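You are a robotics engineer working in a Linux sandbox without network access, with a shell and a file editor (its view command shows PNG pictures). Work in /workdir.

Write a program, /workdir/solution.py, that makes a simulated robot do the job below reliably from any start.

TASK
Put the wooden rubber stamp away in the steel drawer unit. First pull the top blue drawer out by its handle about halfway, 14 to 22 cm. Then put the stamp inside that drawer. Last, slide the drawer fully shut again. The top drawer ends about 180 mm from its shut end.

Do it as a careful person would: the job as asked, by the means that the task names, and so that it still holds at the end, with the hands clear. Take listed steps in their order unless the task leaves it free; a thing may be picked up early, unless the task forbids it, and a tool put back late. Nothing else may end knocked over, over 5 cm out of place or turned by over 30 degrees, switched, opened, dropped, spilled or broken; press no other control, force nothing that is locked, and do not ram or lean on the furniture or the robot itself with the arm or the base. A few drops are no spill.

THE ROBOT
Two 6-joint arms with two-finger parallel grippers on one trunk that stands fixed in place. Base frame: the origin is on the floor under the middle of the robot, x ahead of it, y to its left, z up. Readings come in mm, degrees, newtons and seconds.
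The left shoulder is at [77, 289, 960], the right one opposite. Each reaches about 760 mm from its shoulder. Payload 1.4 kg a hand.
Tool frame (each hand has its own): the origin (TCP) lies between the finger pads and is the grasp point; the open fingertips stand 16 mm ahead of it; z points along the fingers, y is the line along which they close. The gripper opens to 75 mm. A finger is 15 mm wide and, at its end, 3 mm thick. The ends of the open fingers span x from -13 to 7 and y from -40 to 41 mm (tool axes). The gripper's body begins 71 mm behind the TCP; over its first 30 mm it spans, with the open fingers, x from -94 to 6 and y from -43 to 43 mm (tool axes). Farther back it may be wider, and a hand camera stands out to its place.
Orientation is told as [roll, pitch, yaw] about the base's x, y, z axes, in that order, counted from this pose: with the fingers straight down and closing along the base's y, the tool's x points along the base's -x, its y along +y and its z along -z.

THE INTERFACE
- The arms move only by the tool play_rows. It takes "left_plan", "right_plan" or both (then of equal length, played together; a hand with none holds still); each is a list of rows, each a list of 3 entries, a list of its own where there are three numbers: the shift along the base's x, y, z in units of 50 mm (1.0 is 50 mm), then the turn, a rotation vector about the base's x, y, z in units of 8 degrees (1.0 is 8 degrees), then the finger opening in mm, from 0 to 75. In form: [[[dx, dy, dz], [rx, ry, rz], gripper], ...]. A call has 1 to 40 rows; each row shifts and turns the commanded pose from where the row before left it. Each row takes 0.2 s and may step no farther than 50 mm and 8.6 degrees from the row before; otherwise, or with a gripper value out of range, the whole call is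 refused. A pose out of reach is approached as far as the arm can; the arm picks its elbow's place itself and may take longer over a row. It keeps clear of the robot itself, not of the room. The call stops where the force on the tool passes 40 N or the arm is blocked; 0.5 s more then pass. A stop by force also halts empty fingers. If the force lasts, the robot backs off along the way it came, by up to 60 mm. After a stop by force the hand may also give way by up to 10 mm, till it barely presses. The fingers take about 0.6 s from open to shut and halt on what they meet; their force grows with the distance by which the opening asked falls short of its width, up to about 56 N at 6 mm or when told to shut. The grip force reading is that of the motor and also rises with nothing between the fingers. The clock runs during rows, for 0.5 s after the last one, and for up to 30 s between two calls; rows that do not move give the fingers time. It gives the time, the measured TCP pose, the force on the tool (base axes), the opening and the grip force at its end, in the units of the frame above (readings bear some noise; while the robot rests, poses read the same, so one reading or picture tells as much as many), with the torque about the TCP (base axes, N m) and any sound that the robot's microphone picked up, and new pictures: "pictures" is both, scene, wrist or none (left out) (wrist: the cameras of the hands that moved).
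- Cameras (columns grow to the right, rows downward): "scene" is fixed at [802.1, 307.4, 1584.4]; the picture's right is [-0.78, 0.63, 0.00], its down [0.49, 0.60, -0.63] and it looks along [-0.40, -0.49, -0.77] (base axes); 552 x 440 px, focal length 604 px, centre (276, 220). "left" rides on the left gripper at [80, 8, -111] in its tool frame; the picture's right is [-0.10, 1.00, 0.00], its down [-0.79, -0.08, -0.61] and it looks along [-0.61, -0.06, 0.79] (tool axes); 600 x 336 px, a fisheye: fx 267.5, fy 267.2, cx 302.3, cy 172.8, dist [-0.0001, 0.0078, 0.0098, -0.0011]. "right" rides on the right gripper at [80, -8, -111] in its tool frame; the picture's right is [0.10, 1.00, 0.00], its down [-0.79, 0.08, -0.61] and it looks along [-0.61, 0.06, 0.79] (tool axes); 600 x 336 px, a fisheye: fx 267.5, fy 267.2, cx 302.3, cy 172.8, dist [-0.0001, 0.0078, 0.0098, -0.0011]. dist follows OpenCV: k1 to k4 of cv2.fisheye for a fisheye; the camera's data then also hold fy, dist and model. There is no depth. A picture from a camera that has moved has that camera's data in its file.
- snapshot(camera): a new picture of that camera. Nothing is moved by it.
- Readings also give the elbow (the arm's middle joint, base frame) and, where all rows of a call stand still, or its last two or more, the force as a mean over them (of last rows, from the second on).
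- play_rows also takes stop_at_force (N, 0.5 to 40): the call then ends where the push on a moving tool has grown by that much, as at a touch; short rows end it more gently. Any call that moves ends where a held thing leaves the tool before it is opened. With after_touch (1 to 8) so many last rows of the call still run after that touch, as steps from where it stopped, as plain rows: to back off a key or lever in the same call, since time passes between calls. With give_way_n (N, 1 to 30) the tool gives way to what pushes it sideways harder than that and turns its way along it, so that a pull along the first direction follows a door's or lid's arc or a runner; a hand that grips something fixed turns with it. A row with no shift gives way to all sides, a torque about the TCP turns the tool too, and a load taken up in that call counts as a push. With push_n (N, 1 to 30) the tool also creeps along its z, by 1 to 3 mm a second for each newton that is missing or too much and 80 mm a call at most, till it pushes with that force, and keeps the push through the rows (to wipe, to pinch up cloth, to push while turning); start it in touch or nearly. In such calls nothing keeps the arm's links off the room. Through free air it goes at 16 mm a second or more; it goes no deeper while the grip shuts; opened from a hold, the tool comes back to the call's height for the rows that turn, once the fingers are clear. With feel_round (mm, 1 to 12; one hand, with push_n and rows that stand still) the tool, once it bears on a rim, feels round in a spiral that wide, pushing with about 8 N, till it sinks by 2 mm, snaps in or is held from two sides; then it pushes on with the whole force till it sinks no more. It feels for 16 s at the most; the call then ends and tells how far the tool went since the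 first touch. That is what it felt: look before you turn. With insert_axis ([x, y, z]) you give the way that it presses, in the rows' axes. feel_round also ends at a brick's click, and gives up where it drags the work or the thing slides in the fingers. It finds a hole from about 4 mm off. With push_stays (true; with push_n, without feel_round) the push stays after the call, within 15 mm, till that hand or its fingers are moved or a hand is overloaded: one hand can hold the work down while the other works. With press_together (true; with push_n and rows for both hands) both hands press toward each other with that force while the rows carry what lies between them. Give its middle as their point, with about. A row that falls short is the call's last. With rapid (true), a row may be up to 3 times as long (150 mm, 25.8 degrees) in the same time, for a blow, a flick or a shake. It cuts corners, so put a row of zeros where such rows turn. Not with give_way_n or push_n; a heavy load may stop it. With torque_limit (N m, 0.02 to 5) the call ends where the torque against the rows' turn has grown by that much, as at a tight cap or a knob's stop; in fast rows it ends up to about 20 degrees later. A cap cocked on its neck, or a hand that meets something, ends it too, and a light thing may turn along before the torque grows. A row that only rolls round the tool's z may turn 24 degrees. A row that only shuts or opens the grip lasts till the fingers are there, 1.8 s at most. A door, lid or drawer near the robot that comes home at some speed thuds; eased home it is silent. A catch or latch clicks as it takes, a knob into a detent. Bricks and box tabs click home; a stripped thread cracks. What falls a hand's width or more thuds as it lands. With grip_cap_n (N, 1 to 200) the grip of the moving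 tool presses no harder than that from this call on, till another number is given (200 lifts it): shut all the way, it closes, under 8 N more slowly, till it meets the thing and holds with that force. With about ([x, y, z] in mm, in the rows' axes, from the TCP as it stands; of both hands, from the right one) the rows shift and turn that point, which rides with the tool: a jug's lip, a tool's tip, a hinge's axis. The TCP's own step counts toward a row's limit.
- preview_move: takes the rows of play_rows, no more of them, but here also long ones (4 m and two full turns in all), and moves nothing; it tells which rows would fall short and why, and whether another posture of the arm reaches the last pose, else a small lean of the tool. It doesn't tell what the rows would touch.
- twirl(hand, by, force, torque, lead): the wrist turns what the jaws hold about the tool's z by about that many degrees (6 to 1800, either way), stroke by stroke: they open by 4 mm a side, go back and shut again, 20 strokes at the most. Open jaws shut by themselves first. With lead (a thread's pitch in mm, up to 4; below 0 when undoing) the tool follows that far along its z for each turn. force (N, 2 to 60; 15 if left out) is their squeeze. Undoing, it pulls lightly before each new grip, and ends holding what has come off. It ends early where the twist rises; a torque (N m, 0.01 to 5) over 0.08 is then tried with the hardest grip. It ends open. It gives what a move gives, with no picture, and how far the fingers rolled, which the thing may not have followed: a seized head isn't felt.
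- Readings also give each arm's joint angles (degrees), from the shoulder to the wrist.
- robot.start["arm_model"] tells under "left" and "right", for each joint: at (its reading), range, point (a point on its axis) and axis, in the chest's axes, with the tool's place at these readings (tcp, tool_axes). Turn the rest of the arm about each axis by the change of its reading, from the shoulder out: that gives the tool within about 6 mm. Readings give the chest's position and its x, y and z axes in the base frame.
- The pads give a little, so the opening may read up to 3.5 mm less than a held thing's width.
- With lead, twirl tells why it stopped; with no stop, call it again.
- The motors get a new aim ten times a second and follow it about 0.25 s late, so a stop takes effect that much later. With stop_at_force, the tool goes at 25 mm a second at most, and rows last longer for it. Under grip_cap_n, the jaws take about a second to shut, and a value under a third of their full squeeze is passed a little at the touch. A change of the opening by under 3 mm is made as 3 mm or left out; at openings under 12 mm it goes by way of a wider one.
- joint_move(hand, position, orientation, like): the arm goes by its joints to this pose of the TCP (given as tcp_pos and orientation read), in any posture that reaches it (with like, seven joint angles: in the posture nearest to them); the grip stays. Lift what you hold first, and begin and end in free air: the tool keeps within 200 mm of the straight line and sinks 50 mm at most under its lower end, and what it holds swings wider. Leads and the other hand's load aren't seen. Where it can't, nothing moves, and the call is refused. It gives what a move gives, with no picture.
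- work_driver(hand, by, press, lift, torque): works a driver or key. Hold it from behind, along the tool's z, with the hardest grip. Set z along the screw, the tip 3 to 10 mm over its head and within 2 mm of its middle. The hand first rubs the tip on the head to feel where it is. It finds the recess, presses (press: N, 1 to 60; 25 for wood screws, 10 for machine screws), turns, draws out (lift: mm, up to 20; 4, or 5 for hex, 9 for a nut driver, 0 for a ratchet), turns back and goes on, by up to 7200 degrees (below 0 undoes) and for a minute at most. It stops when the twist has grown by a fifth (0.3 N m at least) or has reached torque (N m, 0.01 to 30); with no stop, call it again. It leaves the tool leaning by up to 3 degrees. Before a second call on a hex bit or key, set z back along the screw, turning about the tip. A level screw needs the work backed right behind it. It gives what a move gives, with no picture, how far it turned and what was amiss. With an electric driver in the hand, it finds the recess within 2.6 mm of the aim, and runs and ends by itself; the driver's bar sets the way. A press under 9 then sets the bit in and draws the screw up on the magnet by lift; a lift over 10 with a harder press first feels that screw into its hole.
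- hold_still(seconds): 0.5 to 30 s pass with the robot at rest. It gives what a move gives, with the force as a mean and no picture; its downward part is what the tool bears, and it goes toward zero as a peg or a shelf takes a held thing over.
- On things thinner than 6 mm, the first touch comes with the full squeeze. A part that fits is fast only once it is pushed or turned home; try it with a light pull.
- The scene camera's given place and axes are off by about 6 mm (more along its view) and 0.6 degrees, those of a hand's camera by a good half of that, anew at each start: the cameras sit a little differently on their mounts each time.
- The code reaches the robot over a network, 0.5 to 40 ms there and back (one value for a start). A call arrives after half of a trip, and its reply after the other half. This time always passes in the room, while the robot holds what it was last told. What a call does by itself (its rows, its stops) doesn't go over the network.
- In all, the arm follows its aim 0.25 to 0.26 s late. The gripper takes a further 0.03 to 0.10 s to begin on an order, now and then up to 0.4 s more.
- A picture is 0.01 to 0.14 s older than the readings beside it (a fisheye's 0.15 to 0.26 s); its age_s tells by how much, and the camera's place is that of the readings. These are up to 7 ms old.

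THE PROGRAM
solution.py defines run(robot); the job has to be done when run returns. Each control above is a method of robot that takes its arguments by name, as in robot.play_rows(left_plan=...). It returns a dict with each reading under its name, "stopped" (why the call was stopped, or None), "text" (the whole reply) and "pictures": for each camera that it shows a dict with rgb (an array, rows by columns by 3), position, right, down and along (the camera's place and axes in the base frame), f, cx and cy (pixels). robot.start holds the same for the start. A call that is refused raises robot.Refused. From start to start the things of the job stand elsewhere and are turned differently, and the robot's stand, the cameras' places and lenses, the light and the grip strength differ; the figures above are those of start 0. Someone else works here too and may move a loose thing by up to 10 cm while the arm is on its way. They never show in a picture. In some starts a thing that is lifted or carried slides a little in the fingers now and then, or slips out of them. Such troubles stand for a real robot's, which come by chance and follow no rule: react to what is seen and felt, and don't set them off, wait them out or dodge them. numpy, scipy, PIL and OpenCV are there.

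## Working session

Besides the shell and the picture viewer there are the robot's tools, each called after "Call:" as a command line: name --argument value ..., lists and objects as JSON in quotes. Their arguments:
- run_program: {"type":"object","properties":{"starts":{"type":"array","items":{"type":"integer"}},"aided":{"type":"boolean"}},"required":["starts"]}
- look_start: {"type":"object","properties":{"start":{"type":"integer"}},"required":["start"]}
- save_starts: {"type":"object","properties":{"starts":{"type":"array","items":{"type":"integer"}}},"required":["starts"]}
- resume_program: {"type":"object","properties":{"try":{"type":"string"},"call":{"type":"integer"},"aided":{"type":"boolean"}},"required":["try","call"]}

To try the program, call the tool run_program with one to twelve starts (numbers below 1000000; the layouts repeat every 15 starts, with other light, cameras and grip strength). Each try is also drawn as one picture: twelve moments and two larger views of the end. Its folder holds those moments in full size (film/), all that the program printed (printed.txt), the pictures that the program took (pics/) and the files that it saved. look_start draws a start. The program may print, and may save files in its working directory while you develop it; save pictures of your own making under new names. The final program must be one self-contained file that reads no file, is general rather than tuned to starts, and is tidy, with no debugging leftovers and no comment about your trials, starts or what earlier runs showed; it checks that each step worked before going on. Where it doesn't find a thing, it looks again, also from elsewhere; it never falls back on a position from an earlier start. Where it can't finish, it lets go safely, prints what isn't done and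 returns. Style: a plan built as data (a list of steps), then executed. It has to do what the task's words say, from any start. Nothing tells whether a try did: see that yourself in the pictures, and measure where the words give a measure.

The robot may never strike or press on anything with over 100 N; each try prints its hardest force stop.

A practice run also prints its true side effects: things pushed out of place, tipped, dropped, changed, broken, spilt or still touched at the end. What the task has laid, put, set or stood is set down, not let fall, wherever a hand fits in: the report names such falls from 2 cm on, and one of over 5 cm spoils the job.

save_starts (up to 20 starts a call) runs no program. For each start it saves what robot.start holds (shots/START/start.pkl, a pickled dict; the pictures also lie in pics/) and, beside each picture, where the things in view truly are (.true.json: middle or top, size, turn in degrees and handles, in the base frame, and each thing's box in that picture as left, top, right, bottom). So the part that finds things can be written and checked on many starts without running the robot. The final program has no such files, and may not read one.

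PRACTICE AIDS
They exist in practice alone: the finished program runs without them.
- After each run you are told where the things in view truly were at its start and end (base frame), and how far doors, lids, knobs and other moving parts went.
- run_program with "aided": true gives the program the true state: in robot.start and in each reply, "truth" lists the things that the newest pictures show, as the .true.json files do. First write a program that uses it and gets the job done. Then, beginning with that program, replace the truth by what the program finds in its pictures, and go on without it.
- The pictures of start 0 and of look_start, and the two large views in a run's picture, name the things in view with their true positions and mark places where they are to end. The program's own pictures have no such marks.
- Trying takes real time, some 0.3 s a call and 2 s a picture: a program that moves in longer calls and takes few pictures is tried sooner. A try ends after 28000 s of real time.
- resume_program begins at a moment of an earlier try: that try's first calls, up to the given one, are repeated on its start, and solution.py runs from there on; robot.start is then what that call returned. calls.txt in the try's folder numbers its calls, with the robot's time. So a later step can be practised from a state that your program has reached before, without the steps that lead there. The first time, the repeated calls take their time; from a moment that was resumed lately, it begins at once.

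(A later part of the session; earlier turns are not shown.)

```bash
cd /workdir && ls && wc -l src/* && cat build.sh && cat src/a_head.py src/b_view.py src/c_unit.py
```

```text
build.sh
cache
cal.py
cal2.py
common.py
dbg.py
dev.py
ed.py
f1.py
f2.py
f3.py
k1.py
k2.py
kin.py
lib0.py
lk.py
m_left_a.png
m_left_b.png
m_right_a.png
m_right_b.png
m_scene_a.png
m_scene_b.png
mont.py
o1.txt
o2.txt
off.py
p1.py
p2.py
p3.py
p4.py
pics
plan1.py
r1.py
r2.py
r3.py
r4.py
r5.py
runs
shots
sim.py
solution.py
src
start0
t.png
t2.py
tab.py
v1.py
z1.py
z_dev.py
  148 src/a_head.py
   93 src/b_view.py
  175 src/c_unit.py
   88 src/d_search.py
  147 src/e_stamp.py
   81 src/f_clutter.py
  107 src/g_arm.py
  183 src/h_hand.py
   66 src/i_cell.py
  222 src/j_plan.py
  326 src/k_job.py
 1636 total
#!/bin/bash
cd /workdir; cat src/[a-z]_*.py > dev.py
if [ "$1" = dev ]; then cat dev.py z_dev.py > solution.py; fi
if [ "$1" = final ]; then cp dev.py solution.py; fi
"""Put the rubber stamp away in the top drawer of the steel drawer unit.

Lengths are in mm. The unit's frame has its origin on the floor under the middle of the shut
handles; u points out of the drawer fronts, v to the right of one who faces them, z up.
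"""
import collections
import itertools

import cv2
import numpy as np
from scipy.optimize import least_squares
from scipy.spatial.distance import cdist
from scipy.spatial.transform import Rotation

HANDS = ("left", "right")
EX, EY, EZ = np.eye(3)
TOOL_DOWN = np.diag([-1.0, 1.0, -1.0])

# The drawer unit.
TOP_Z, SLAB_Z = 745.0, 725.0
SLAB_FRONT, SLAB_BACK, SLAB_HALF = -33.5, -556.0, 225.0
FRONT_U, PANEL_BACK, FRONT_HALF = -36.0, -53.0, 218.0
PANEL_TOP, PANEL_BOTTOM, FRONTS_BOTTOM = 716.0, 528.0, 80.0
BAR_Z, MID_BAR_Z, LOW_BAR_Z = 632.0, 435.0, 212.0
BAR_HALF, BAR_RADIUS = 80.5, 6.0
LABEL_Z, MID_LABEL_Z, LOW_LABEL_Z = 688.0, 495.0, 289.0
LABEL_HALF_V, LABEL_HALF_Z = 41.0, 12.2
FLOOR_Z, WELL_RIM_Z, WELL_HALF, WELL_FRONT, WELL_BACK = 545.0, 650.0, 186.0, -62.0, -436.0

# The stamp, in its own frame: the origin is the middle of the knob, z points up the grip, x along the block.
KNOB_RADIUS, KNOB_HEIGHT, BLOCK_HALF = 16.0, 62.0, (31.0, 13.5)

# Finger openings.
OPEN, AROUND_BAR, ROUND_KNOB, OFF_KNOB, SHUT = 75.0, 34.0, 66.0, 50.0, 0.0

PULL = 180.0            # how far the drawer is to come out
PULL_RANGE = (148.0, 208.0)
SELF_GAP = 22.0         # the robot keeps its arms this far from itself
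TRANSIT_ROOM = 28.0     # clearance on the way between two pieces of work
HOOKED = AROUND_BAR / 2 - BAR_RADIUS    # from the bar to the TCP when one finger pulls
STRETCH = 5.0           # the readings run this far ahead of a hand that moves the drawer
PUSHING = 15.0          # the same when the shut fingers push
PUSHED_AT = 4.0         # the same, as the readings have it while they push
HOVER = 75.0            # the hand looks from this far before it takes the stamp
CARRY_ABOVE = 25.0      # the stamp is carried this far above the unit's top
KNOB_IN_TOOL = np.array([-3.0, 0.0, -5.0])


class Failure(Exception):
    """A step can't be finished."""


# ---------------------------------------------------------------- geometry

def turn(vector):
    return Rotation.from_rotvec(vector).as_matrix()


def turn_deg(axis, degrees):
    return turn(np.radians(degrees) * axis)


def turn_between(start, end):
    """The rotation vector that takes the axes `start` to the axes `end`."""
    return Rotation.from_matrix(end @ start.T).as_rotvec()


def unit(vectors):
    return vectors / (np.linalg.norm(vectors, axis=-1, keepdims=True) + 1e-12)


class Pose:
    """A place with its axes (as columns); `a @ b` chains poses, `a(points)` maps points."""

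    def __init__(self, place=(0.0, 0.0, 0.0), axes=np.eye(3)):
        self.p, self.R = np.array(place, float), np.array(axes, float)

    def __call__(self, points):
        return np.asarray(points, float) @ self.R.T + self.p

    def __matmul__(self, other):
        return Pose(self(other.p), self.R @ other.R)

    def inverse(self):
        return Pose(-self.R.T @ self.p, self.R.T)

    def shifted(self, shift):
        return Pose(self.p + shift, self.R)

    def nudged(self, step, pivot):
        """Turned about `pivot` by step[3:6] and shifted by step[:3]."""
        rotation = turn(step[3:6])
        return Pose(rotation @ (self.p - pivot) + pivot + step[:3], rotation @ self.R)

    def toward(self, other, share):
        return Pose(self.p + share * (other.p - self.p), turn(share * turn_between(self.R, other.R)) @ self.R)

    def apart(self, other):
        """The distance (mm) and the angle (degrees) to another pose."""
        return np.linalg.norm(other.p - self.p), np.degrees(np.linalg.norm(turn_between(self.R, other.R)))


def floor_pose(x, y, yaw):
    return Pose((x, y, 0.0), turn(yaw * EZ))


def ray_box(origin, rays, low, high):
    """Where each ray enters a box (inf for a miss), and the axis of the face that it enters."""
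    rays = np.where(np.abs(rays) < 1e-7, 1e-7, rays)
    first, second = (low - origin) / rays, (high - origin) / rays
    near = np.minimum(first, second)
    enter, leave = near.max(-1), np.maximum(first, second).min(-1)
    return np.where((enter < leave) & (enter > 0), enter, np.inf), near.argmax(-1)


def box_distance(points, low, high):
    gap = np.maximum(low - points, points - high)
    return np.linalg.norm(np.maximum(gap, 0), axis=-1) + np.minimum(gap.max(-1), 0)


def box(u, v, z):
    return np.array([u[0], v[0], z[0]], float), np.array([u[1], v[1], z[1]], float)


def unit_boxes(opening):
    """The body, the top slab, the top drawer's front panel and the lower panels."""
    wide = (-FRONT_HALF, FRONT_HALF)
    return [box((SLAB_BACK, PANEL_BACK), wide, (0, SLAB_Z)),
            box((SLAB_BACK, SLAB_FRONT), (-SLAB_HALF, SLAB_HALF), (SLAB_Z, TOP_Z)),
            box((PANEL_BACK + opening, FRONT_U + opening), wide, (PANEL_BOTTOM, PANEL_TOP)),
            box((PANEL_BACK, FRONT_U), wide, (FRONTS_BOTTOM, PANEL_BOTTOM))]


def well_walls(opening):
    """The side walls of the top drawer."""
    return [box((WELL_BACK + opening, WELL_FRONT + opening), sides, (FLOOR_Z, WELL_RIM_Z))
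            for sides in ((-WELL_HALF - 8, -WELL_HALF), (WELL_HALF, WELL_HALF + 8))]


def well_floor(opening):
    return box((WELL_BACK + opening, PANEL_BACK + opening), (-WELL_HALF - 8, WELL_HALF + 8), (PANEL_BOTTOM, FLOOR_Z))


def tool_pose(reading, hand):
    axes = Rotation.from_euler("xyz", reading[hand + "_orientation"], degrees=True).as_matrix()
    return Pose(reading[hand + "_tcp_pos"], axes @ TOOL_DOWN)


# ---------------------------------------------------------------- pictures

def sample(image, pixels):
    """Bilinear values of an image at pixels of any shape (..., 2)."""
    flat = pixels.reshape(-1, 2).astype(np.float32)
    count = len(flat)
    padded = np.zeros((-(-max(count, 1) // 512) * 512, 2), np.float32)
    padded[:count] = flat
    values = cv2.remap(image, padded.reshape(-1, 512, 2), None, cv2.INTER_LINEAR)
    return values.reshape(len(padded), -1)[:count].reshape(pixels.shape[:-1] + image.shape[2:])


def hand_outline(width):
    """Convex parts of the gripper, as corners in the tool frame."""
    section = [(7, 0, 17), (-13, 0, 17), (7, 4, 17), (-13, 4, 17), (10, 0, -70), (10, 26, -70), (10, 26, -54),
               (-92, 0, -70), (-92, 0, -54), (-92, 26, -70), (-92, 26, -54)]
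    fingers = [np.array([(x, side * (width / 2 + y), z) for x, y, z in section]) for side in (1, -1)]
    rails = [np.array(list(itertools.product((-94, 10), (y, y + 25), (-60, -125)))) for y in range(-50, 50, 25)]
    return fingers + rails


class View:
    """A picture with its lens, its colour maps and the pixels that show the room."""

    def __init__(self, reading, camera):
        picture = reading["pictures"][camera]
        self.name = camera
        self.focal = np.array([picture["f"], picture.get("fy", picture["f"])])
        self.centre = np.array([picture["cx"], picture["cy"]])
        self.dist = picture["dist"] if picture.get("model") == "fisheye" else None
        axes = np.array([picture["right"], picture["down"], picture["along"]], float).T
        self.camera = Pose(picture["position"], Rotation.from_matrix(axes).as_matrix())
        self.rgb = self._balanced(np.asarray(picture["rgb"], np.float32))
        self.usable = np.ones(self.rgb.shape[:2], np.uint8)
        self.tool = self.mount = None
        if camera in HANDS:
            self.tool = tool_pose(reading, camera)
            self.mount = self.tool.inverse() @ self.camera
            self._mask_hand(reading[camera + "_width"])
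        red, green, blue = cv2.split(np.log(cv2.GaussianBlur(self.rgb, (0, 0), 0.7) + 8))
        self.light = np.log(self.rgb.mean(2) + 8)
        self.blue_red, self.blue_green, self.green_red = blue - red, blue - green, green - red

    @staticmethod
    def _balanced(rgb):
        """The picture without the colour cast of its bright, nearly grey parts."""
        pixels = rgb[::3, ::3].reshape(-1, 3)
        grey = pixels[(pixels.min(1) > 80) & (pixels.max(1) < 250) & (pixels.min(1) > 0.82 * pixels.max(1))]
        if len(grey) < 300:
            return rgb
        grey = grey[grey.sum(1) >= np.percentile(grey.sum(1), 60)]
        cast = np.median(grey / grey.mean(1, keepdims=True), 0)
        return rgb / cast.astype(np.float32)

    def _mask_hand(self, width):
        to_camera = self.mount.inverse()
        for corners in hand_outline(width):
            pixels = self.project(to_camera(corners))
            cv2.fillConvexPoly(self.usable, cv2.convexHull(np.round(pixels).astype(np.int32)), 0)
        rows, columns = np.indices(self.usable.shape)
        self.usable[np.hypot(columns - self.centre[0], rows - self.centre[1]) > 1.07 * self.focal[0]] = 0
        self.usable = cv2.erode(self.usable, np.ones((9, 9), np.uint8))

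    def _stretch(self, angle):
        return 1 + sum(k * angle ** (2 * n + 2) for n, k in enumerate(self.dist))

    def project(self, points):
        """Pixels of points given in the camera's axes."""
        if self.dist is None:
            return self.centre + self.focal * points[..., :2] / np.maximum(points[..., 2:], 1e-3)
        radius = np.hypot(points[..., 0], points[..., 1]) + 1e-9
        angle = np.minimum(np.arctan2(radius, points[..., 2]), 1.6)
        return self.centre + self.focal * points[..., :2] * (angle * self._stretch(angle) / radius)[..., None]

    def rays(self, pixels):
        """Unit rays, in the camera's axes, through pixels."""
        flat = (np.asarray(pixels, float) - self.centre) / self.focal
        if self.dist is None:
            return unit(np.concatenate([flat, np.ones_like(flat[..., :1])], -1))
        radius = np.linalg.norm(flat, axis=-1, keepdims=True) + 1e-9
        angle = radius
        for _ in range(4):
            angle = radius / self._stretch(angle)
        return np.concatenate([flat / radius * np.sin(angle), np.cos(angle)], -1)

    def pixels(self, camera, points):
        """Pixels of points given in the frame in which the camera has the pose `camera`."""
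        return self.project((points - camera.p) @ camera.R)

    def shows(self, pixels):
        return sample(self.usable, pixels) > 0


# ---------------------------------------------------------------- finding the drawer unit

LIGHT, BLUE, STEEL = range(3)


def unit_edges():
    """The unit's visible edges: (from, to, inner side, colour map, seen face, unseen face, moves)."""
    none, edges = np.zeros(3), []

    def rectangle(middle, one, two, face, kind, moves):
        for across, along in ((one, two), (-one, two), (two, one), (-two, one)):
            edges.append((middle + across - along, middle + across + along, -unit(across), kind, face, none, moves))

    def outline(corners, moves, skipped):
        middle, half = (corners[0] + corners[1]) / 2, (corners[1] - corners[0]) / 2
        for seen, unseen in itertools.permutations((EX, -EX, EY, -EY, EZ, -EZ), 2):
            if seen @ unseen == 0 and not any(max(seen @ face, unseen @ face) > 0 for face in skipped):
                at, along = middle + (seen + unseen) * half, np.cross(seen, unseen) * half
                edges.append((at - along, at + along, -unseen, BLUE, seen, unseen, moves))

    rectangle(np.array([(SLAB_FRONT + SLAB_BACK) / 2, 0, TOP_Z]), EX * (SLAB_FRONT - SLAB_BACK) / 2,
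              EY * SLAB_HALF, EZ, LIGHT, False)
    lip = np.array([SLAB_FRONT, 0, SLAB_Z])
    edges.append((lip - EY * FRONT_HALF, lip + EY * FRONT_HALF, EZ, LIGHT, EX, none, False))
    rim = np.array([FRONT_U, 0, PANEL_TOP])
    edges.append((rim - EY * FRONT_HALF, rim + EY * FRONT_HALF, -EX, LIGHT, unit(EX), -EZ, True))
    outline(unit_boxes(0)[2], True, [-EZ])
    outline(unit_boxes(0)[3], False, [EZ])
    for label_z, bar_z in ((LABEL_Z, BAR_Z), (MID_LABEL_Z, MID_BAR_Z), (LOW_LABEL_Z, LOW_BAR_Z)):
        moves = bar_z == BAR_Z
        rectangle(np.array([FRONT_U, 0, label_z]), EY * LABEL_HALF_V, EZ * LABEL_HALF_Z, EX, LIGHT, moves)
        bars = [((0, 12 - BAR_HALF, bar_z), (0, BAR_HALF - 12, bar_z))]
        bars += [((FRONT_U + 6, v, bar_z), (-12, v, bar_z)) for v in (-BAR_HALF, BAR_HALF)]
        for ends in np.array(bars, float):
            edges += [(*ends, none, STEEL, none, none, moves), (*ends[::-1], none, STEEL, none, none, moves)]
    return edges


class EdgePoints:
    """Points along the unit's edges that a view shows, with their pixels and inward normals."""

    def __init__(self, view, camera, opening, spacing):
        parts = []
        for start, end, inner, kind, seen, unseen, moves in unit_edges():
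            if moves and kind == LIGHT and unseen.any() and opening < 40:
                continue
            start, end = start + EX * opening * moves, end + EX * opening * moves
            sight = unit(camera.p - (start + end) / 2)
            if (seen.any() and sight @ seen < 0.04) or (unseen.any() and sight @ unseen > 0):
                continue
            length = np.linalg.norm(end - start)
            shares = (np.arange(60) + 0.5) / 60
            line = start + shares[:, None] * (end - start)
            pixels = view.pixels(camera, line)
            run = np.r_[0, np.cumsum(np.minimum(np.linalg.norm(np.diff(pixels, axis=0), axis=1), 60))]
            count = int(np.clip(run[-1] / spacing, 2, 60))
            points = start + np.interp((np.arange(count) + 0.5) / count * run[-1], run, shares)[:, None] * (end - start)
            along = np.tile((end - start) / length, (count, 1))
            inward = np.tile(inner, (count, 1))
            if kind == STEEL:
                inward = unit(np.cross(along, points - camera.p))
                points = points - BAR_RADIUS * inward
            parts.append(np.c_[points, along, inward, np.full(count, kind), np.full(count, moves)])
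        table = np.vstack(parts) if parts else np.zeros((0, 11))
        points = table[:, :3]
        pixels = view.pixels(camera, points)
        keep = view.shows(pixels) & ((points - camera.p) @ camera.R[:, 2] > 10)
        for low, high in unit_boxes(opening) + well_walls(opening) + [well_floor(opening)]:
            keep &= ray_box(camera.p, points - camera.p, low + 0.5, high - 0.5)[0] > 1
        table = table[keep]
        self.points, self.pixels = points[keep], pixels[keep]
        self.kind, self.moves = table[:, 9].astype(int), table[:, 10]
        along = unit(view.pixels(camera, self.points + table[:, 3:6]) - self.pixels)
        inward = view.pixels(camera, self.points + table[:, 6:9]) - self.pixels
        across = along[:, ::-1] * (1, -1)
        self.normals = across * np.sign((across * inward).sum(1))[:, None]


class UnitFit:
    """Fits the camera's pose in the unit's frame, and the drawer's opening, to the edges in a view."""

    def __init__(self, view):
        self.view = view
        self.maps = np.dstack([view.light / 0.35, np.clip(view.blue_green, -0.1, 0.35) / 0.25,
                               -np.clip(view.green_red + 0.5 * view.blue_green, 0, 0.6) / 0.25])
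        self.slopes = {}

    def _slopes(self, blur):
        """Column and row slopes of each map, scaled so that a clear step gives about one."""
        if blur not in self.slopes:
            smooth = cv2.GaussianBlur(self.maps, (0, 0), blur) * (2.5 * (blur ** 2 + 1) ** 0.5)
            inside = cv2.erode(self.view.usable, np.ones((3, 3), np.uint8))[..., None]
            self.slopes[blur] = [cv2.Sobel(smooth, cv2.CV_32F, *order, scale=1 / 8) * inside
                                 for order in ((1, 0), (0, 1))]
        return self.slopes[blur]

    def _response(self, edges, pixels, blur):
        """How clearly the expected step shows at pixels (..., points, 2)."""
        index = np.arange(len(edges.kind))
        across, down = (sample(slope, pixels)[..., index, edges.kind] for slope in self._slopes(blur))
        normal_x, normal_y = edges.normals.T
        return across * normal_x + down * normal_y - 0.5 * np.abs(across * normal_y - down * normal_x)

    def _pivot(self, camera):
        return camera.p if self.view.mount is None else (camera @ self.view.mount.inverse()).p

    def _shifted_pixels(self, edges, camera, steps):
        """Pixels of the edge points for each of many steps of (shift, turn, opening)."""
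        pivot, turns = self._pivot(camera), turn(steps[:, 3:6])
        places = turns @ (camera.p - pivot) + pivot + steps[:, :3]
        points = edges.points + (steps[:, 6:] * edges.moves)[..., None] * EX
        return self.view.project((points - places[:, None]) @ (turns @ camera.R))

    def _offset(self, camera, opening, guess):
        return np.r_[self._pivot(camera) - self._pivot(guess[0]), turn_between(guess[0].R, camera.R), opening - guess[1]]

    def search(self, guess, spread, seed):
        """A random search that narrows in on the best match, from blurred maps to sharp ones."""
        random = np.random.default_rng(seed)
        camera, opening = guess
        scatter = np.diag(spread ** 2)
        for blur in (7, 7, 5, 5, 3, 3, 2, 2)[2 * (seed % 3):]:
            edges = EdgePoints(self.view, camera, opening, 12)
            if len(edges.kind) < 10:
                break
            steps = random.multivariate_normal(np.zeros(7), scatter, 700)
            steps[0] = 0
            match = np.tanh(np.maximum(self._response(edges, self._shifted_pixels(edges, camera, steps), blur), 0))
            stray = (((steps + self._offset(camera, opening, guess)) / spread) ** 2).sum(1)
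            best = steps[np.argsort(0.002 * stray - match.mean(1))[:25]]
            step = best[:8].mean(0)
            scatter = 0.75 * np.cov(best.T) + 0.15 * scatter
            camera, opening = camera.nudged(step, self._pivot(camera)), opening + step[6]
        return camera, opening

    def matches(self, edges, reach):
        """For each edge point, how far along its normal the picture's edge lies, and how clear it is."""
        offsets = np.arange(-reach, reach + 0.25, 0.5)
        response = self._response(edges, edges.pixels + offsets[:, None, None] * edges.normals, 1)
        best = (np.tanh(response / 2) * np.exp(-0.5 * (offsets[:, None] / reach) ** 2)).argmax(0)
        index = np.arange(len(best))
        for _ in range(3):
            near = np.clip(best + np.array([[0], [-1], [1]]), 0, len(offsets) - 1)
            best = near[response[near, index].argmax(0), index]
        clear = np.clip((response[best, index] - 0.15) / 0.45, 0, 1) * (np.abs(offsets[best]) < reach)
        return offsets[best], clear

    def polish(self, camera, opening, guess, spread):
        """Least squares on the nearest edges; gives the pose, the opening and how many points fit."""
        probes = np.diag([0.5, 0.5, 0.5, 0.002, 0.002, 0.002, 0.5])
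        for reach in (6, 5, 4, 3, 3, 3):
            edges = EdgePoints(self.view, camera, opening, 6)
            if len(edges.kind) < 10:
                return camera, opening, 0.0, 0.0
            offsets, clear = self.matches(edges, reach)
            moved = self._shifted_pixels(edges, camera, probes) - edges.pixels
            slopes = (moved * edges.normals).sum(-1).T / np.diag(probes)
            step = np.zeros(7)
            for _ in range(4):
                weights = 0.3 * clear / (1 + ((offsets - slopes @ step) / (reach / 3)) ** 2) ** 2
                system = (slopes.T * weights) @ slopes + np.diag(spread ** -2.0)
                pull = slopes.T @ (weights * offsets) - self._offset(camera, opening, guess) / spread ** 2
                step = np.linalg.solve(system, pull)
            camera, opening = camera.nudged(step, self._pivot(camera)), opening + step[6]
        fitting = clear * np.exp(-0.5 * ((offsets - slopes @ step) / 1.2) ** 2)
        return camera, opening, fitting.sum(), fitting.mean()

    def solve(self, camera, opening, shift, degrees, slide, tries=3):
        """The best fit near a guess that may be off by about `shift`, `degrees` and `slide`."""
        guess, spread = (camera, opening), np.r_[[shift] * 3, [np.radians(degrees)] * 3, max(slide, 0.01)]
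        starts = [guess] + [self.search(guess, spread, seed) for seed in range(tries)]
        fits = [self.polish(*start, guess, spread) for start in starts]
        return max(fits, key=lambda fit: fit[2] * fit[3])
```

```bash
cd /workdir && cat src/d_search.py src/e_stamp.py src/f_clutter.py
```

```text
def face_evidence(view, pixels):
    """How well pixels go with the unit's blue front, its grey top and its grey sides."""
    light, blue_red, blue_green, green_red = (
        sample(layer, pixels) for layer in (view.light, view.blue_red, view.blue_green, view.green_red))
    blue = (blue_red > 0.4) & (blue_green > 0.12) & (green_red > 0.45 * blue_green)
    green = (green_red > 0.1) & (blue_green < -0.04)
    red = green_red < -0.15
    bright = ~blue & ~green & ~red & (light > np.log(100))
    front = 3.0 * blue - 2.0 * green - 1.0 * bright - 1.0 * red
    top = 0.7 * bright + 0.7 * red - 2.0 * green - 3.0 * blue
    side = -0.5 * green - 0.3 * bright - 0.5 * red
    return np.stack([front, side, top], -1)


def rough_unit_poses(views, count):
    """The floor poses of the unit that explain the colours of the views best."""
    low, high = box((SLAB_BACK, FRONT_U), (-SLAB_HALF, SLAB_HALF), (FRONTS_BOTTOM, TOP_Z))
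    probes = []
    for view in views:
        rows, columns = np.mgrid[5:view.usable.shape[0]:13, 5:view.usable.shape[1]:13]
        pixels = np.stack([columns.ravel(), rows.ravel()], -1).astype(float)
        pixels = pixels[view.shows(pixels)]
        probes.append((view.camera.p, view.rays(pixels) @ view.camera.R.T, face_evidence(view, pixels)))

    def scores(places, yaw):
        total, axes = np.zeros(len(places)), turn(yaw * EZ)
        for origin, rays, evidence in probes:
            origins = ((origin - places) @ axes).astype(np.float32)[:, None]
            local = (rays @ axes).astype(np.float32)
            depth, face = ray_box(origins, local, low.astype(np.float32), high.astype(np.float32))
            face = np.where((face == 0) & (local[:, 0] > 0), 1, face)
            total += (evidence[np.arange(len(rays)), face] * np.isfinite(depth)).sum(1)
        return total

    def best_place(xs, ys, yaw):
        places = np.array(list(itertools.product(xs, ys, [0.0])))
        total = scores(places, yaw)
        return total.max(), *places[total.argmax(), :2], yaw

    coarse = sorted((best_place(np.arange(100, 750, 45.0), np.arange(-540, 550, 45.0), yaw)
                     for yaw in np.radians(np.arange(60, 301, 15))), reverse=True)
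    near = np.arange(-36, 37, 9.0)
    fine = [max(best_place(x + near, y + near, yaw + more) for more in np.radians(np.arange(-9, 10, 3)))
            for _, x, y, yaw in coarse[:count]]
    return [floor_pose(*found[1:]) for found in sorted(fine, reverse=True)]


def surveyed_unit(sightings):
    """The unit's floor pose from (view, camera pose in the unit's frame, weight) sightings."""
    def misfit(x, y, yaw):
        place, errors = floor_pose(x, y, yaw), []
        for view, camera, weight in sightings:
            seen = place @ camera
            if view.mount is None:
                errors += [(seen.p - view.camera.p) / 9, turn_between(view.camera.R, seen.R) / np.radians(0.6)]
            else:
                errors += [((seen @ view.mount.inverse()).p - view.tool.p) / 7,
                           turn_between(view.camera.R, seen.R) / np.radians(2.5)]
            errors[-2:] = [weight * error for error in errors[-2:]]
        return np.concatenate(errors)

    view, camera, _ = max(sightings, key=lambda sighting: sighting[2])
    first = view.camera @ camera.inverse()
    middle = first((0, 0, BAR_Z))
    guess = (middle[0], middle[1], np.arctan2(first.R[1, 0], first.R[0, 0]))
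    return floor_pose(*least_squares(lambda numbers: misfit(*numbers), guess, loss="soft_l1", x_scale=(5, 5, 0.01)).x)


def find_unit(views):
    """The unit's floor pose and the sightings that show it, or None where no view shows it clearly."""
    fits = [UnitFit(view) for view in views]
    for place in rough_unit_poses(views, 3):
        for shift, degrees in ((22, 4), (10, 3)):
            sightings = []
            for fit in fits:
                view = fit.view
                camera, _, count, share = fit.solve(place.inverse() @ view.camera, 0, shift, degrees, 0, tries=6)
                edges = EdgePoints(view, camera, 0, 6)
                if count > 60 and share > 0.5 and (edges.kind != LIGHT).sum() > 25:
                    sightings.append((view, camera, min(1.0, count / 200)))
            if not sightings:
                break
            place = surveyed_unit(sightings)
        if any(weight > 0.6 for _, _, weight in sightings):
            return place, sightings
    return None


# ---------------------------------------------------------------- finding the stamp

def ring(radius, z, count=16):
    angles = np.arange(count) * 2 * np.pi / count
    return np.stack([radius * np.cos(angles), radius * np.sin(angles), np.full(count, float(z))], -1)


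def stamp_parts():
    """The wooden block, neck and knob, each as the corners of a convex body."""
    block = np.array(list(itertools.product(*((-half, half) for half in BLOCK_HALF), (-59, -44))))
    knob = [ring(KNOB_RADIUS * np.cos(up), KNOB_RADIUS * np.sin(up), 20) for up in np.radians(range(-30, 91, 15))]
    return [block, np.vstack([ring(8, -44), ring(7, -26)]), np.vstack(knob + [ring(7, -26)])]


STAMP_PARTS = stamp_parts()
STAMP_POINTS = np.vstack(STAMP_PARTS + [STAMP_PARTS[0] - 3 * EZ * (STAMP_PARTS[0][:, 2:] < -50)])
STAMP_MIDDLE = np.array([0.0, 0.0, -28.0])
RESTS = {"standing": np.eye(3), "on its side": turn_deg(EX, 87), "on its end": turn_deg(EY, 72)}


def wood_share(view):
    """Per pixel, from 0 to 1: how much it has the colour of the stamp's wood."""
    warm, yellow = -view.green_red, -view.blue_green
    wooden = (warm > 0.35 * yellow) & (warm < 1.45 * yellow) & (warm < 0.5) & (yellow < 0.72)
    return (np.clip((warm + yellow - 0.13) / 0.34, 0, 1) * wooden).astype(np.float32)


class StampFit:
    """Matches the stamp's outline with one patch of wood colour in a view."""

    def __init__(self, view, camera, wood, patch, seen):
        self.view, self.camera = view, camera
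        rows, columns = np.nonzero(patch)
        self.middle = np.array([columns.mean(), rows.mean()])
        margin = int(1.2 * np.sqrt(len(rows))) + 6
        self.corner = np.maximum([columns.min() - margin, rows.min() - margin], 0)
        window = np.s_[self.corner[1]:rows.max() + margin, self.corner[0]:columns.max() + margin]
        self.zoom = int(np.clip(90 / np.sqrt(len(rows)), 1, 4))
        self.wood, self.seen = (cv2.resize(layer[window].astype(np.float32), None, fx=self.zoom, fy=self.zoom)
                                for layer in (wood * cv2.dilate(patch, np.ones((5, 5), np.uint8)), seen))
        self.wood *= self.seen
        self.area = self.wood.sum()

    def outline(self, stamp):
        drawn = np.zeros(self.wood.shape, np.uint8)
        for part in STAMP_PARTS:
            pixels = (self.view.pixels(self.camera, stamp(part)) - self.corner + 0.5) * self.zoom - 0.5
            cv2.fillConvexPoly(drawn, cv2.convexHull(np.round(pixels * 8).astype(np.int32)), 1, cv2.LINE_8, 3)
        return drawn > 0

    def overlap(self, stamp):
        drawn = self.outline(stamp)
        common = self.wood[drawn].sum()
        return common / (self.seen[drawn].sum() + self.area - common + 1e-6)

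    def share_seen(self, stamp):
        return float(sample(self.seen, (self.view.pixels(self.camera, stamp(STAMP_POINTS)) - self.corner) * self.zoom).mean())

    def resting(self, support_z, rest, yaw):
        """The stamp at rest on a level surface, with its middle under the middle of the patch."""
        axes = turn(yaw * EZ) @ rest
        middle = axes @ STAMP_MIDDLE
        height = support_z - (STAMP_POINTS @ axes.T)[:, 2].min() + middle[2]
        ray = self.camera.R @ self.view.rays(self.middle)
        return Pose(self.camera.p + ray * (height - self.camera.p[2]) / min(ray[2], -1e-3) - middle, axes)

    def refine(self, stamp, moves, costs=None):
        """Pattern search along `moves` (rows of shift and turn); `costs` hold it near where it began."""
        costs = np.zeros(len(moves)) if costs is None else np.asarray(costs)

        def score(amounts):
            return self.overlap(stamp.nudged(amounts @ moves, stamp.p)) - costs @ amounts ** 2

        amounts = np.zeros(len(moves))
        best = score(amounts)
        for size in (2, 1, 0.5, 0.25, 0.12):
            for _ in range(8):
                before = best
                for step in size * np.vstack([np.eye(len(moves)), -np.eye(len(moves))]):
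                    tried = score(amounts + step)
                    if tried > best:
                        best, amounts = tried, amounts + step
                if best <= before:
                    break
        return stamp.nudged(amounts @ moves, stamp.p), best

    def at_rest(self, support_z):
        """The best pose at rest on a surface: (overlap, kind of rest, pose)."""
        sight = self.camera.R @ self.view.rays(self.middle)
        moves = np.array([[3, 0, 0, 0, 0, 0], [0, 3, 0, 0, 0, 0], [0, 0, 0, 0, 0, 0.15], [*(3 * sight), 0, 0, 0]])
        found = []
        for kind, rest in RESTS.items():
            yaws = np.radians(np.arange(0, 180 if kind == "standing" else 360, 20))
            guesses = sorted((self.resting(support_z, rest, yaw) for yaw in yaws), key=self.overlap)
            for guess in guesses[-2:]:
                stamp, overlap = self.refine(guess, moves, (0, 0, 0, 0.004))
                found.append((overlap, kind, stamp))
        return max(found, key=lambda fit: fit[0])


def wood_patches(view, camera):
    """A StampFit for each of the larger patches of wood colour in a view."""
    wood = wood_share(view)
    mask = cv2.morphologyEx(((wood > 0.5) & (view.usable > 0)).astype(np.uint8), cv2.MORPH_OPEN, np.ones((2, 2)))
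    robot = (view.light < np.log(75)) & (np.abs(view.blue_red) < 0.2) & (view.mount is None)
    seen = (view.usable > 0) & ~(cv2.morphologyEx(robot.astype(np.uint8), cv2.MORPH_OPEN, np.ones((7, 7))) > 0)
    count, labels, stats, _ = cv2.connectedComponentsWithStats(cv2.dilate(mask, np.ones((5, 5), np.uint8)))
    patches = [mask * (labels == label) for label in 1 + np.argsort(-stats[1:, cv2.CC_STAT_AREA])[:8]]
    return [StampFit(view, camera, wood, patch, seen) for patch in patches if patch.sum() >= 60]


StampSighting = collections.namedtuple("StampSighting", "pose rest in_drawer overlap share_seen distance")


def find_stamp(view, camera, opening):
    """The stamp at rest on the unit's top or in its drawer, or None."""
    supports = [(False, TOP_Z, box((SLAB_BACK, SLAB_FRONT + 15), (-SLAB_HALF - 15, SLAB_HALF + 15), (0, 2000)))]
    if opening > 60:
        supports.append((True, FLOOR_Z, box((WELL_BACK + opening, WELL_FRONT + opening), (-WELL_HALF, WELL_HALF), (0, 2000))))
    found = []
    for fit in wood_patches(view, camera):
        for in_drawer, support_z, region in supports:
            guess = fit.resting(support_z, np.eye(3), 0.0)
            if box_distance(guess.p, *region) > 40 or fit.overlap(guess) < 0.15:
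                continue
            overlap, rest, stamp = fit.at_rest(support_z)
            middle = stamp(STAMP_MIDDLE)
            hidden = any(ray_box(camera.p, middle - camera.p, *part)[0] < 1 for part in unit_boxes(opening)[1:3])
            if overlap > 0.55 and not hidden and box_distance(middle, *region) < 0:
                found.append(StampSighting(stamp, rest, in_drawer, overlap, fit.share_seen(stamp),
                                           np.linalg.norm(stamp.p - camera.p)))
    return max(found, key=lambda sighting: sighting.overlap * min(1, sighting.share_seen + 0.3), default=None)


def follow_stamp(view, camera, guess):
    """The stamp's pose near where it is expected, whether it rests or is held, and the overlap with the picture."""
    wood, near = wood_share(view), np.zeros(view.usable.shape, np.uint8)
    cv2.fillConvexPoly(near, cv2.convexHull(view.pixels(camera, guess(STAMP_POINTS)).astype(np.int32)), 1)
    patch = (wood > 0.5) * view.usable * cv2.dilate(near, np.ones((51, 51), np.uint8))
    if patch.sum() < 200:
        return guess, 0.0
    across = unit(np.cross(guess.p - camera.p, camera.R[:, 1]))
    shifts = np.array([across, unit(np.cross(across, guess.p - camera.p)), unit(guess.p - camera.p)])
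    moves = np.block([[3 * shifts, np.zeros((3, 3))], [np.zeros((3, 3)), 0.1 * guess.R.T]])
    return StampFit(view, camera, wood, patch, view.usable).refine(guess, moves, (0, 0, 0.004, 0.003, 0.003, 0.001))


# ---------------------------------------------------------------- other things on the unit and in the drawer

def plane_grid(us, vs):
    return np.stack(np.meshgrid(us, vs, [0.0], indexing="ij"), -1)[:, :, 0]


class Clutter:
    """Gathers where the red tray and the spray bottle stand on the unit's top."""

    def __init__(self):
        self.grid = plane_grid(np.arange(SLAB_BACK, SLAB_FRONT, 6), np.arange(-SLAB_HALF, SLAB_HALF, 6))
        self.tray = np.zeros(self.grid.shape[:2], bool)
        self.bottle_votes = np.zeros(self.grid.shape[:2], np.float32)

    def add(self, view, camera):
        if camera.p[2] < TOP_Z + 140:
            return
        warm, yellow = -view.green_red, -view.blue_green
        red = (warm > 0.45) & (yellow < 0.35 * warm)
        orange = (warm > 0.35) & (yellow > 0.55) & (yellow > 0.6 * warm)
        white = (np.abs(view.blue_red) < 0.3) & (np.abs(view.blue_green) < 0.12) & (view.light > np.log(90))
        cold = view.green_red > 0.13

        def share(mask, heights):
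            pixels = view.pixels(camera, self.grid[:, :, None] + np.outer(TOP_Z + np.array(heights), EZ))
            return sample((mask & (view.usable > 0)).astype(np.float32), pixels).mean(-1)

        columns = (share(red, (6, 25, 45, 64)) > 0.9).astype(np.uint8)
        self.tray &= share(white, (0, 6, 25)) < 0.9
        self.tray |= cv2.morphologyEx(columns, cv2.MORPH_OPEN, np.ones((4, 4))) > 0
        body = (130, 150, 170, 190)
        collar = share(cv2.dilate(orange.astype(np.uint8), np.ones((3, 3))) > 0, (212, 218, 224))
        votes = collar * share(white, body) - share(cold | red, body + (218, 255))
        self.bottle_votes += cv2.GaussianBlur(votes.astype(np.float32), (0, 0), 1.0)

    def boxes(self, cautious=False):
        """Boxes round the things; `cautious` allows for a bottle not yet seen, level with the tray."""
        found = []
        if self.tray.any():
            cells = self.grid[self.tray]
            found.append((cells.min(0) + (-12, -12, TOP_Z), cells.max(0) + (12, 12, TOP_Z + 72)))
        if self.bottle_votes.max() > 0.4:
            middle = self.grid.reshape(-1, 3)[self.bottle_votes.argmax()]
            found.append((middle + (-65, -50, TOP_Z), middle + (65, 50, TOP_Z + 275)))
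        elif cautious and found:
            found.append(box((SLAB_BACK, found[0][1][0] - 40), (-SLAB_HALF, SLAB_HALF), (TOP_Z, TOP_Z + 275)))
        return found


class DrawerFloor:
    """Gathers which parts of the drawer's floor are bare, in the frame of the shut drawer."""

    CELL = 2.0

    def __init__(self):
        self.us = np.arange(WELL_FRONT - 230, WELL_FRONT, self.CELL)
        self.vs = np.arange(-WELL_HALF, WELL_HALF, self.CELL)
        self.marks = np.zeros((len(self.us), len(self.vs)), np.float32)
        self.seen = np.zeros(self.marks.shape, bool)

    def add(self, view, camera, opening):
        points = plane_grid(self.us + opening, self.vs) + FLOOR_Z * EZ
        pixels = view.pixels(camera, points)
        seen = view.shows(pixels)
        for part in unit_boxes(opening)[1:3] + well_walls(opening):
            seen &= ray_box(camera.p, points - camera.p, *part)[0] > 1
        seen = cv2.erode(seen.astype(np.uint8), np.ones((9, 9)), borderValue=0) > 0
        light = sample(view.light, pixels)
        detail = np.abs(cv2.GaussianBlur(light, (0, 0), 0.8) - cv2.GaussianBlur(light, (0, 0), 2.0))
        marks = np.clip(detail / 0.02 - 0.75, 0, 1) * (sample(wood_share(view), pixels) < 0.2)
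        self.marks = np.where(seen & ~self.seen, marks, self.marks)
        self.seen |= seen

    def crowding(self, points):
        """From 0 up: how much lies within a stamp's reach of points on the floor."""
        across = np.arange(-26, 27) * self.CELL
        disc = np.clip((52 - np.hypot(across[:, None], across)) / 18, 0, 1)
        crowd = cv2.filter2D(np.where(self.seen, self.marks, 0.03).astype(np.float32), -1, disc / disc.sum())
        return sample(crowd, (points[..., 1::-1] - (self.vs[0], self.us[0])) / self.CELL)
```

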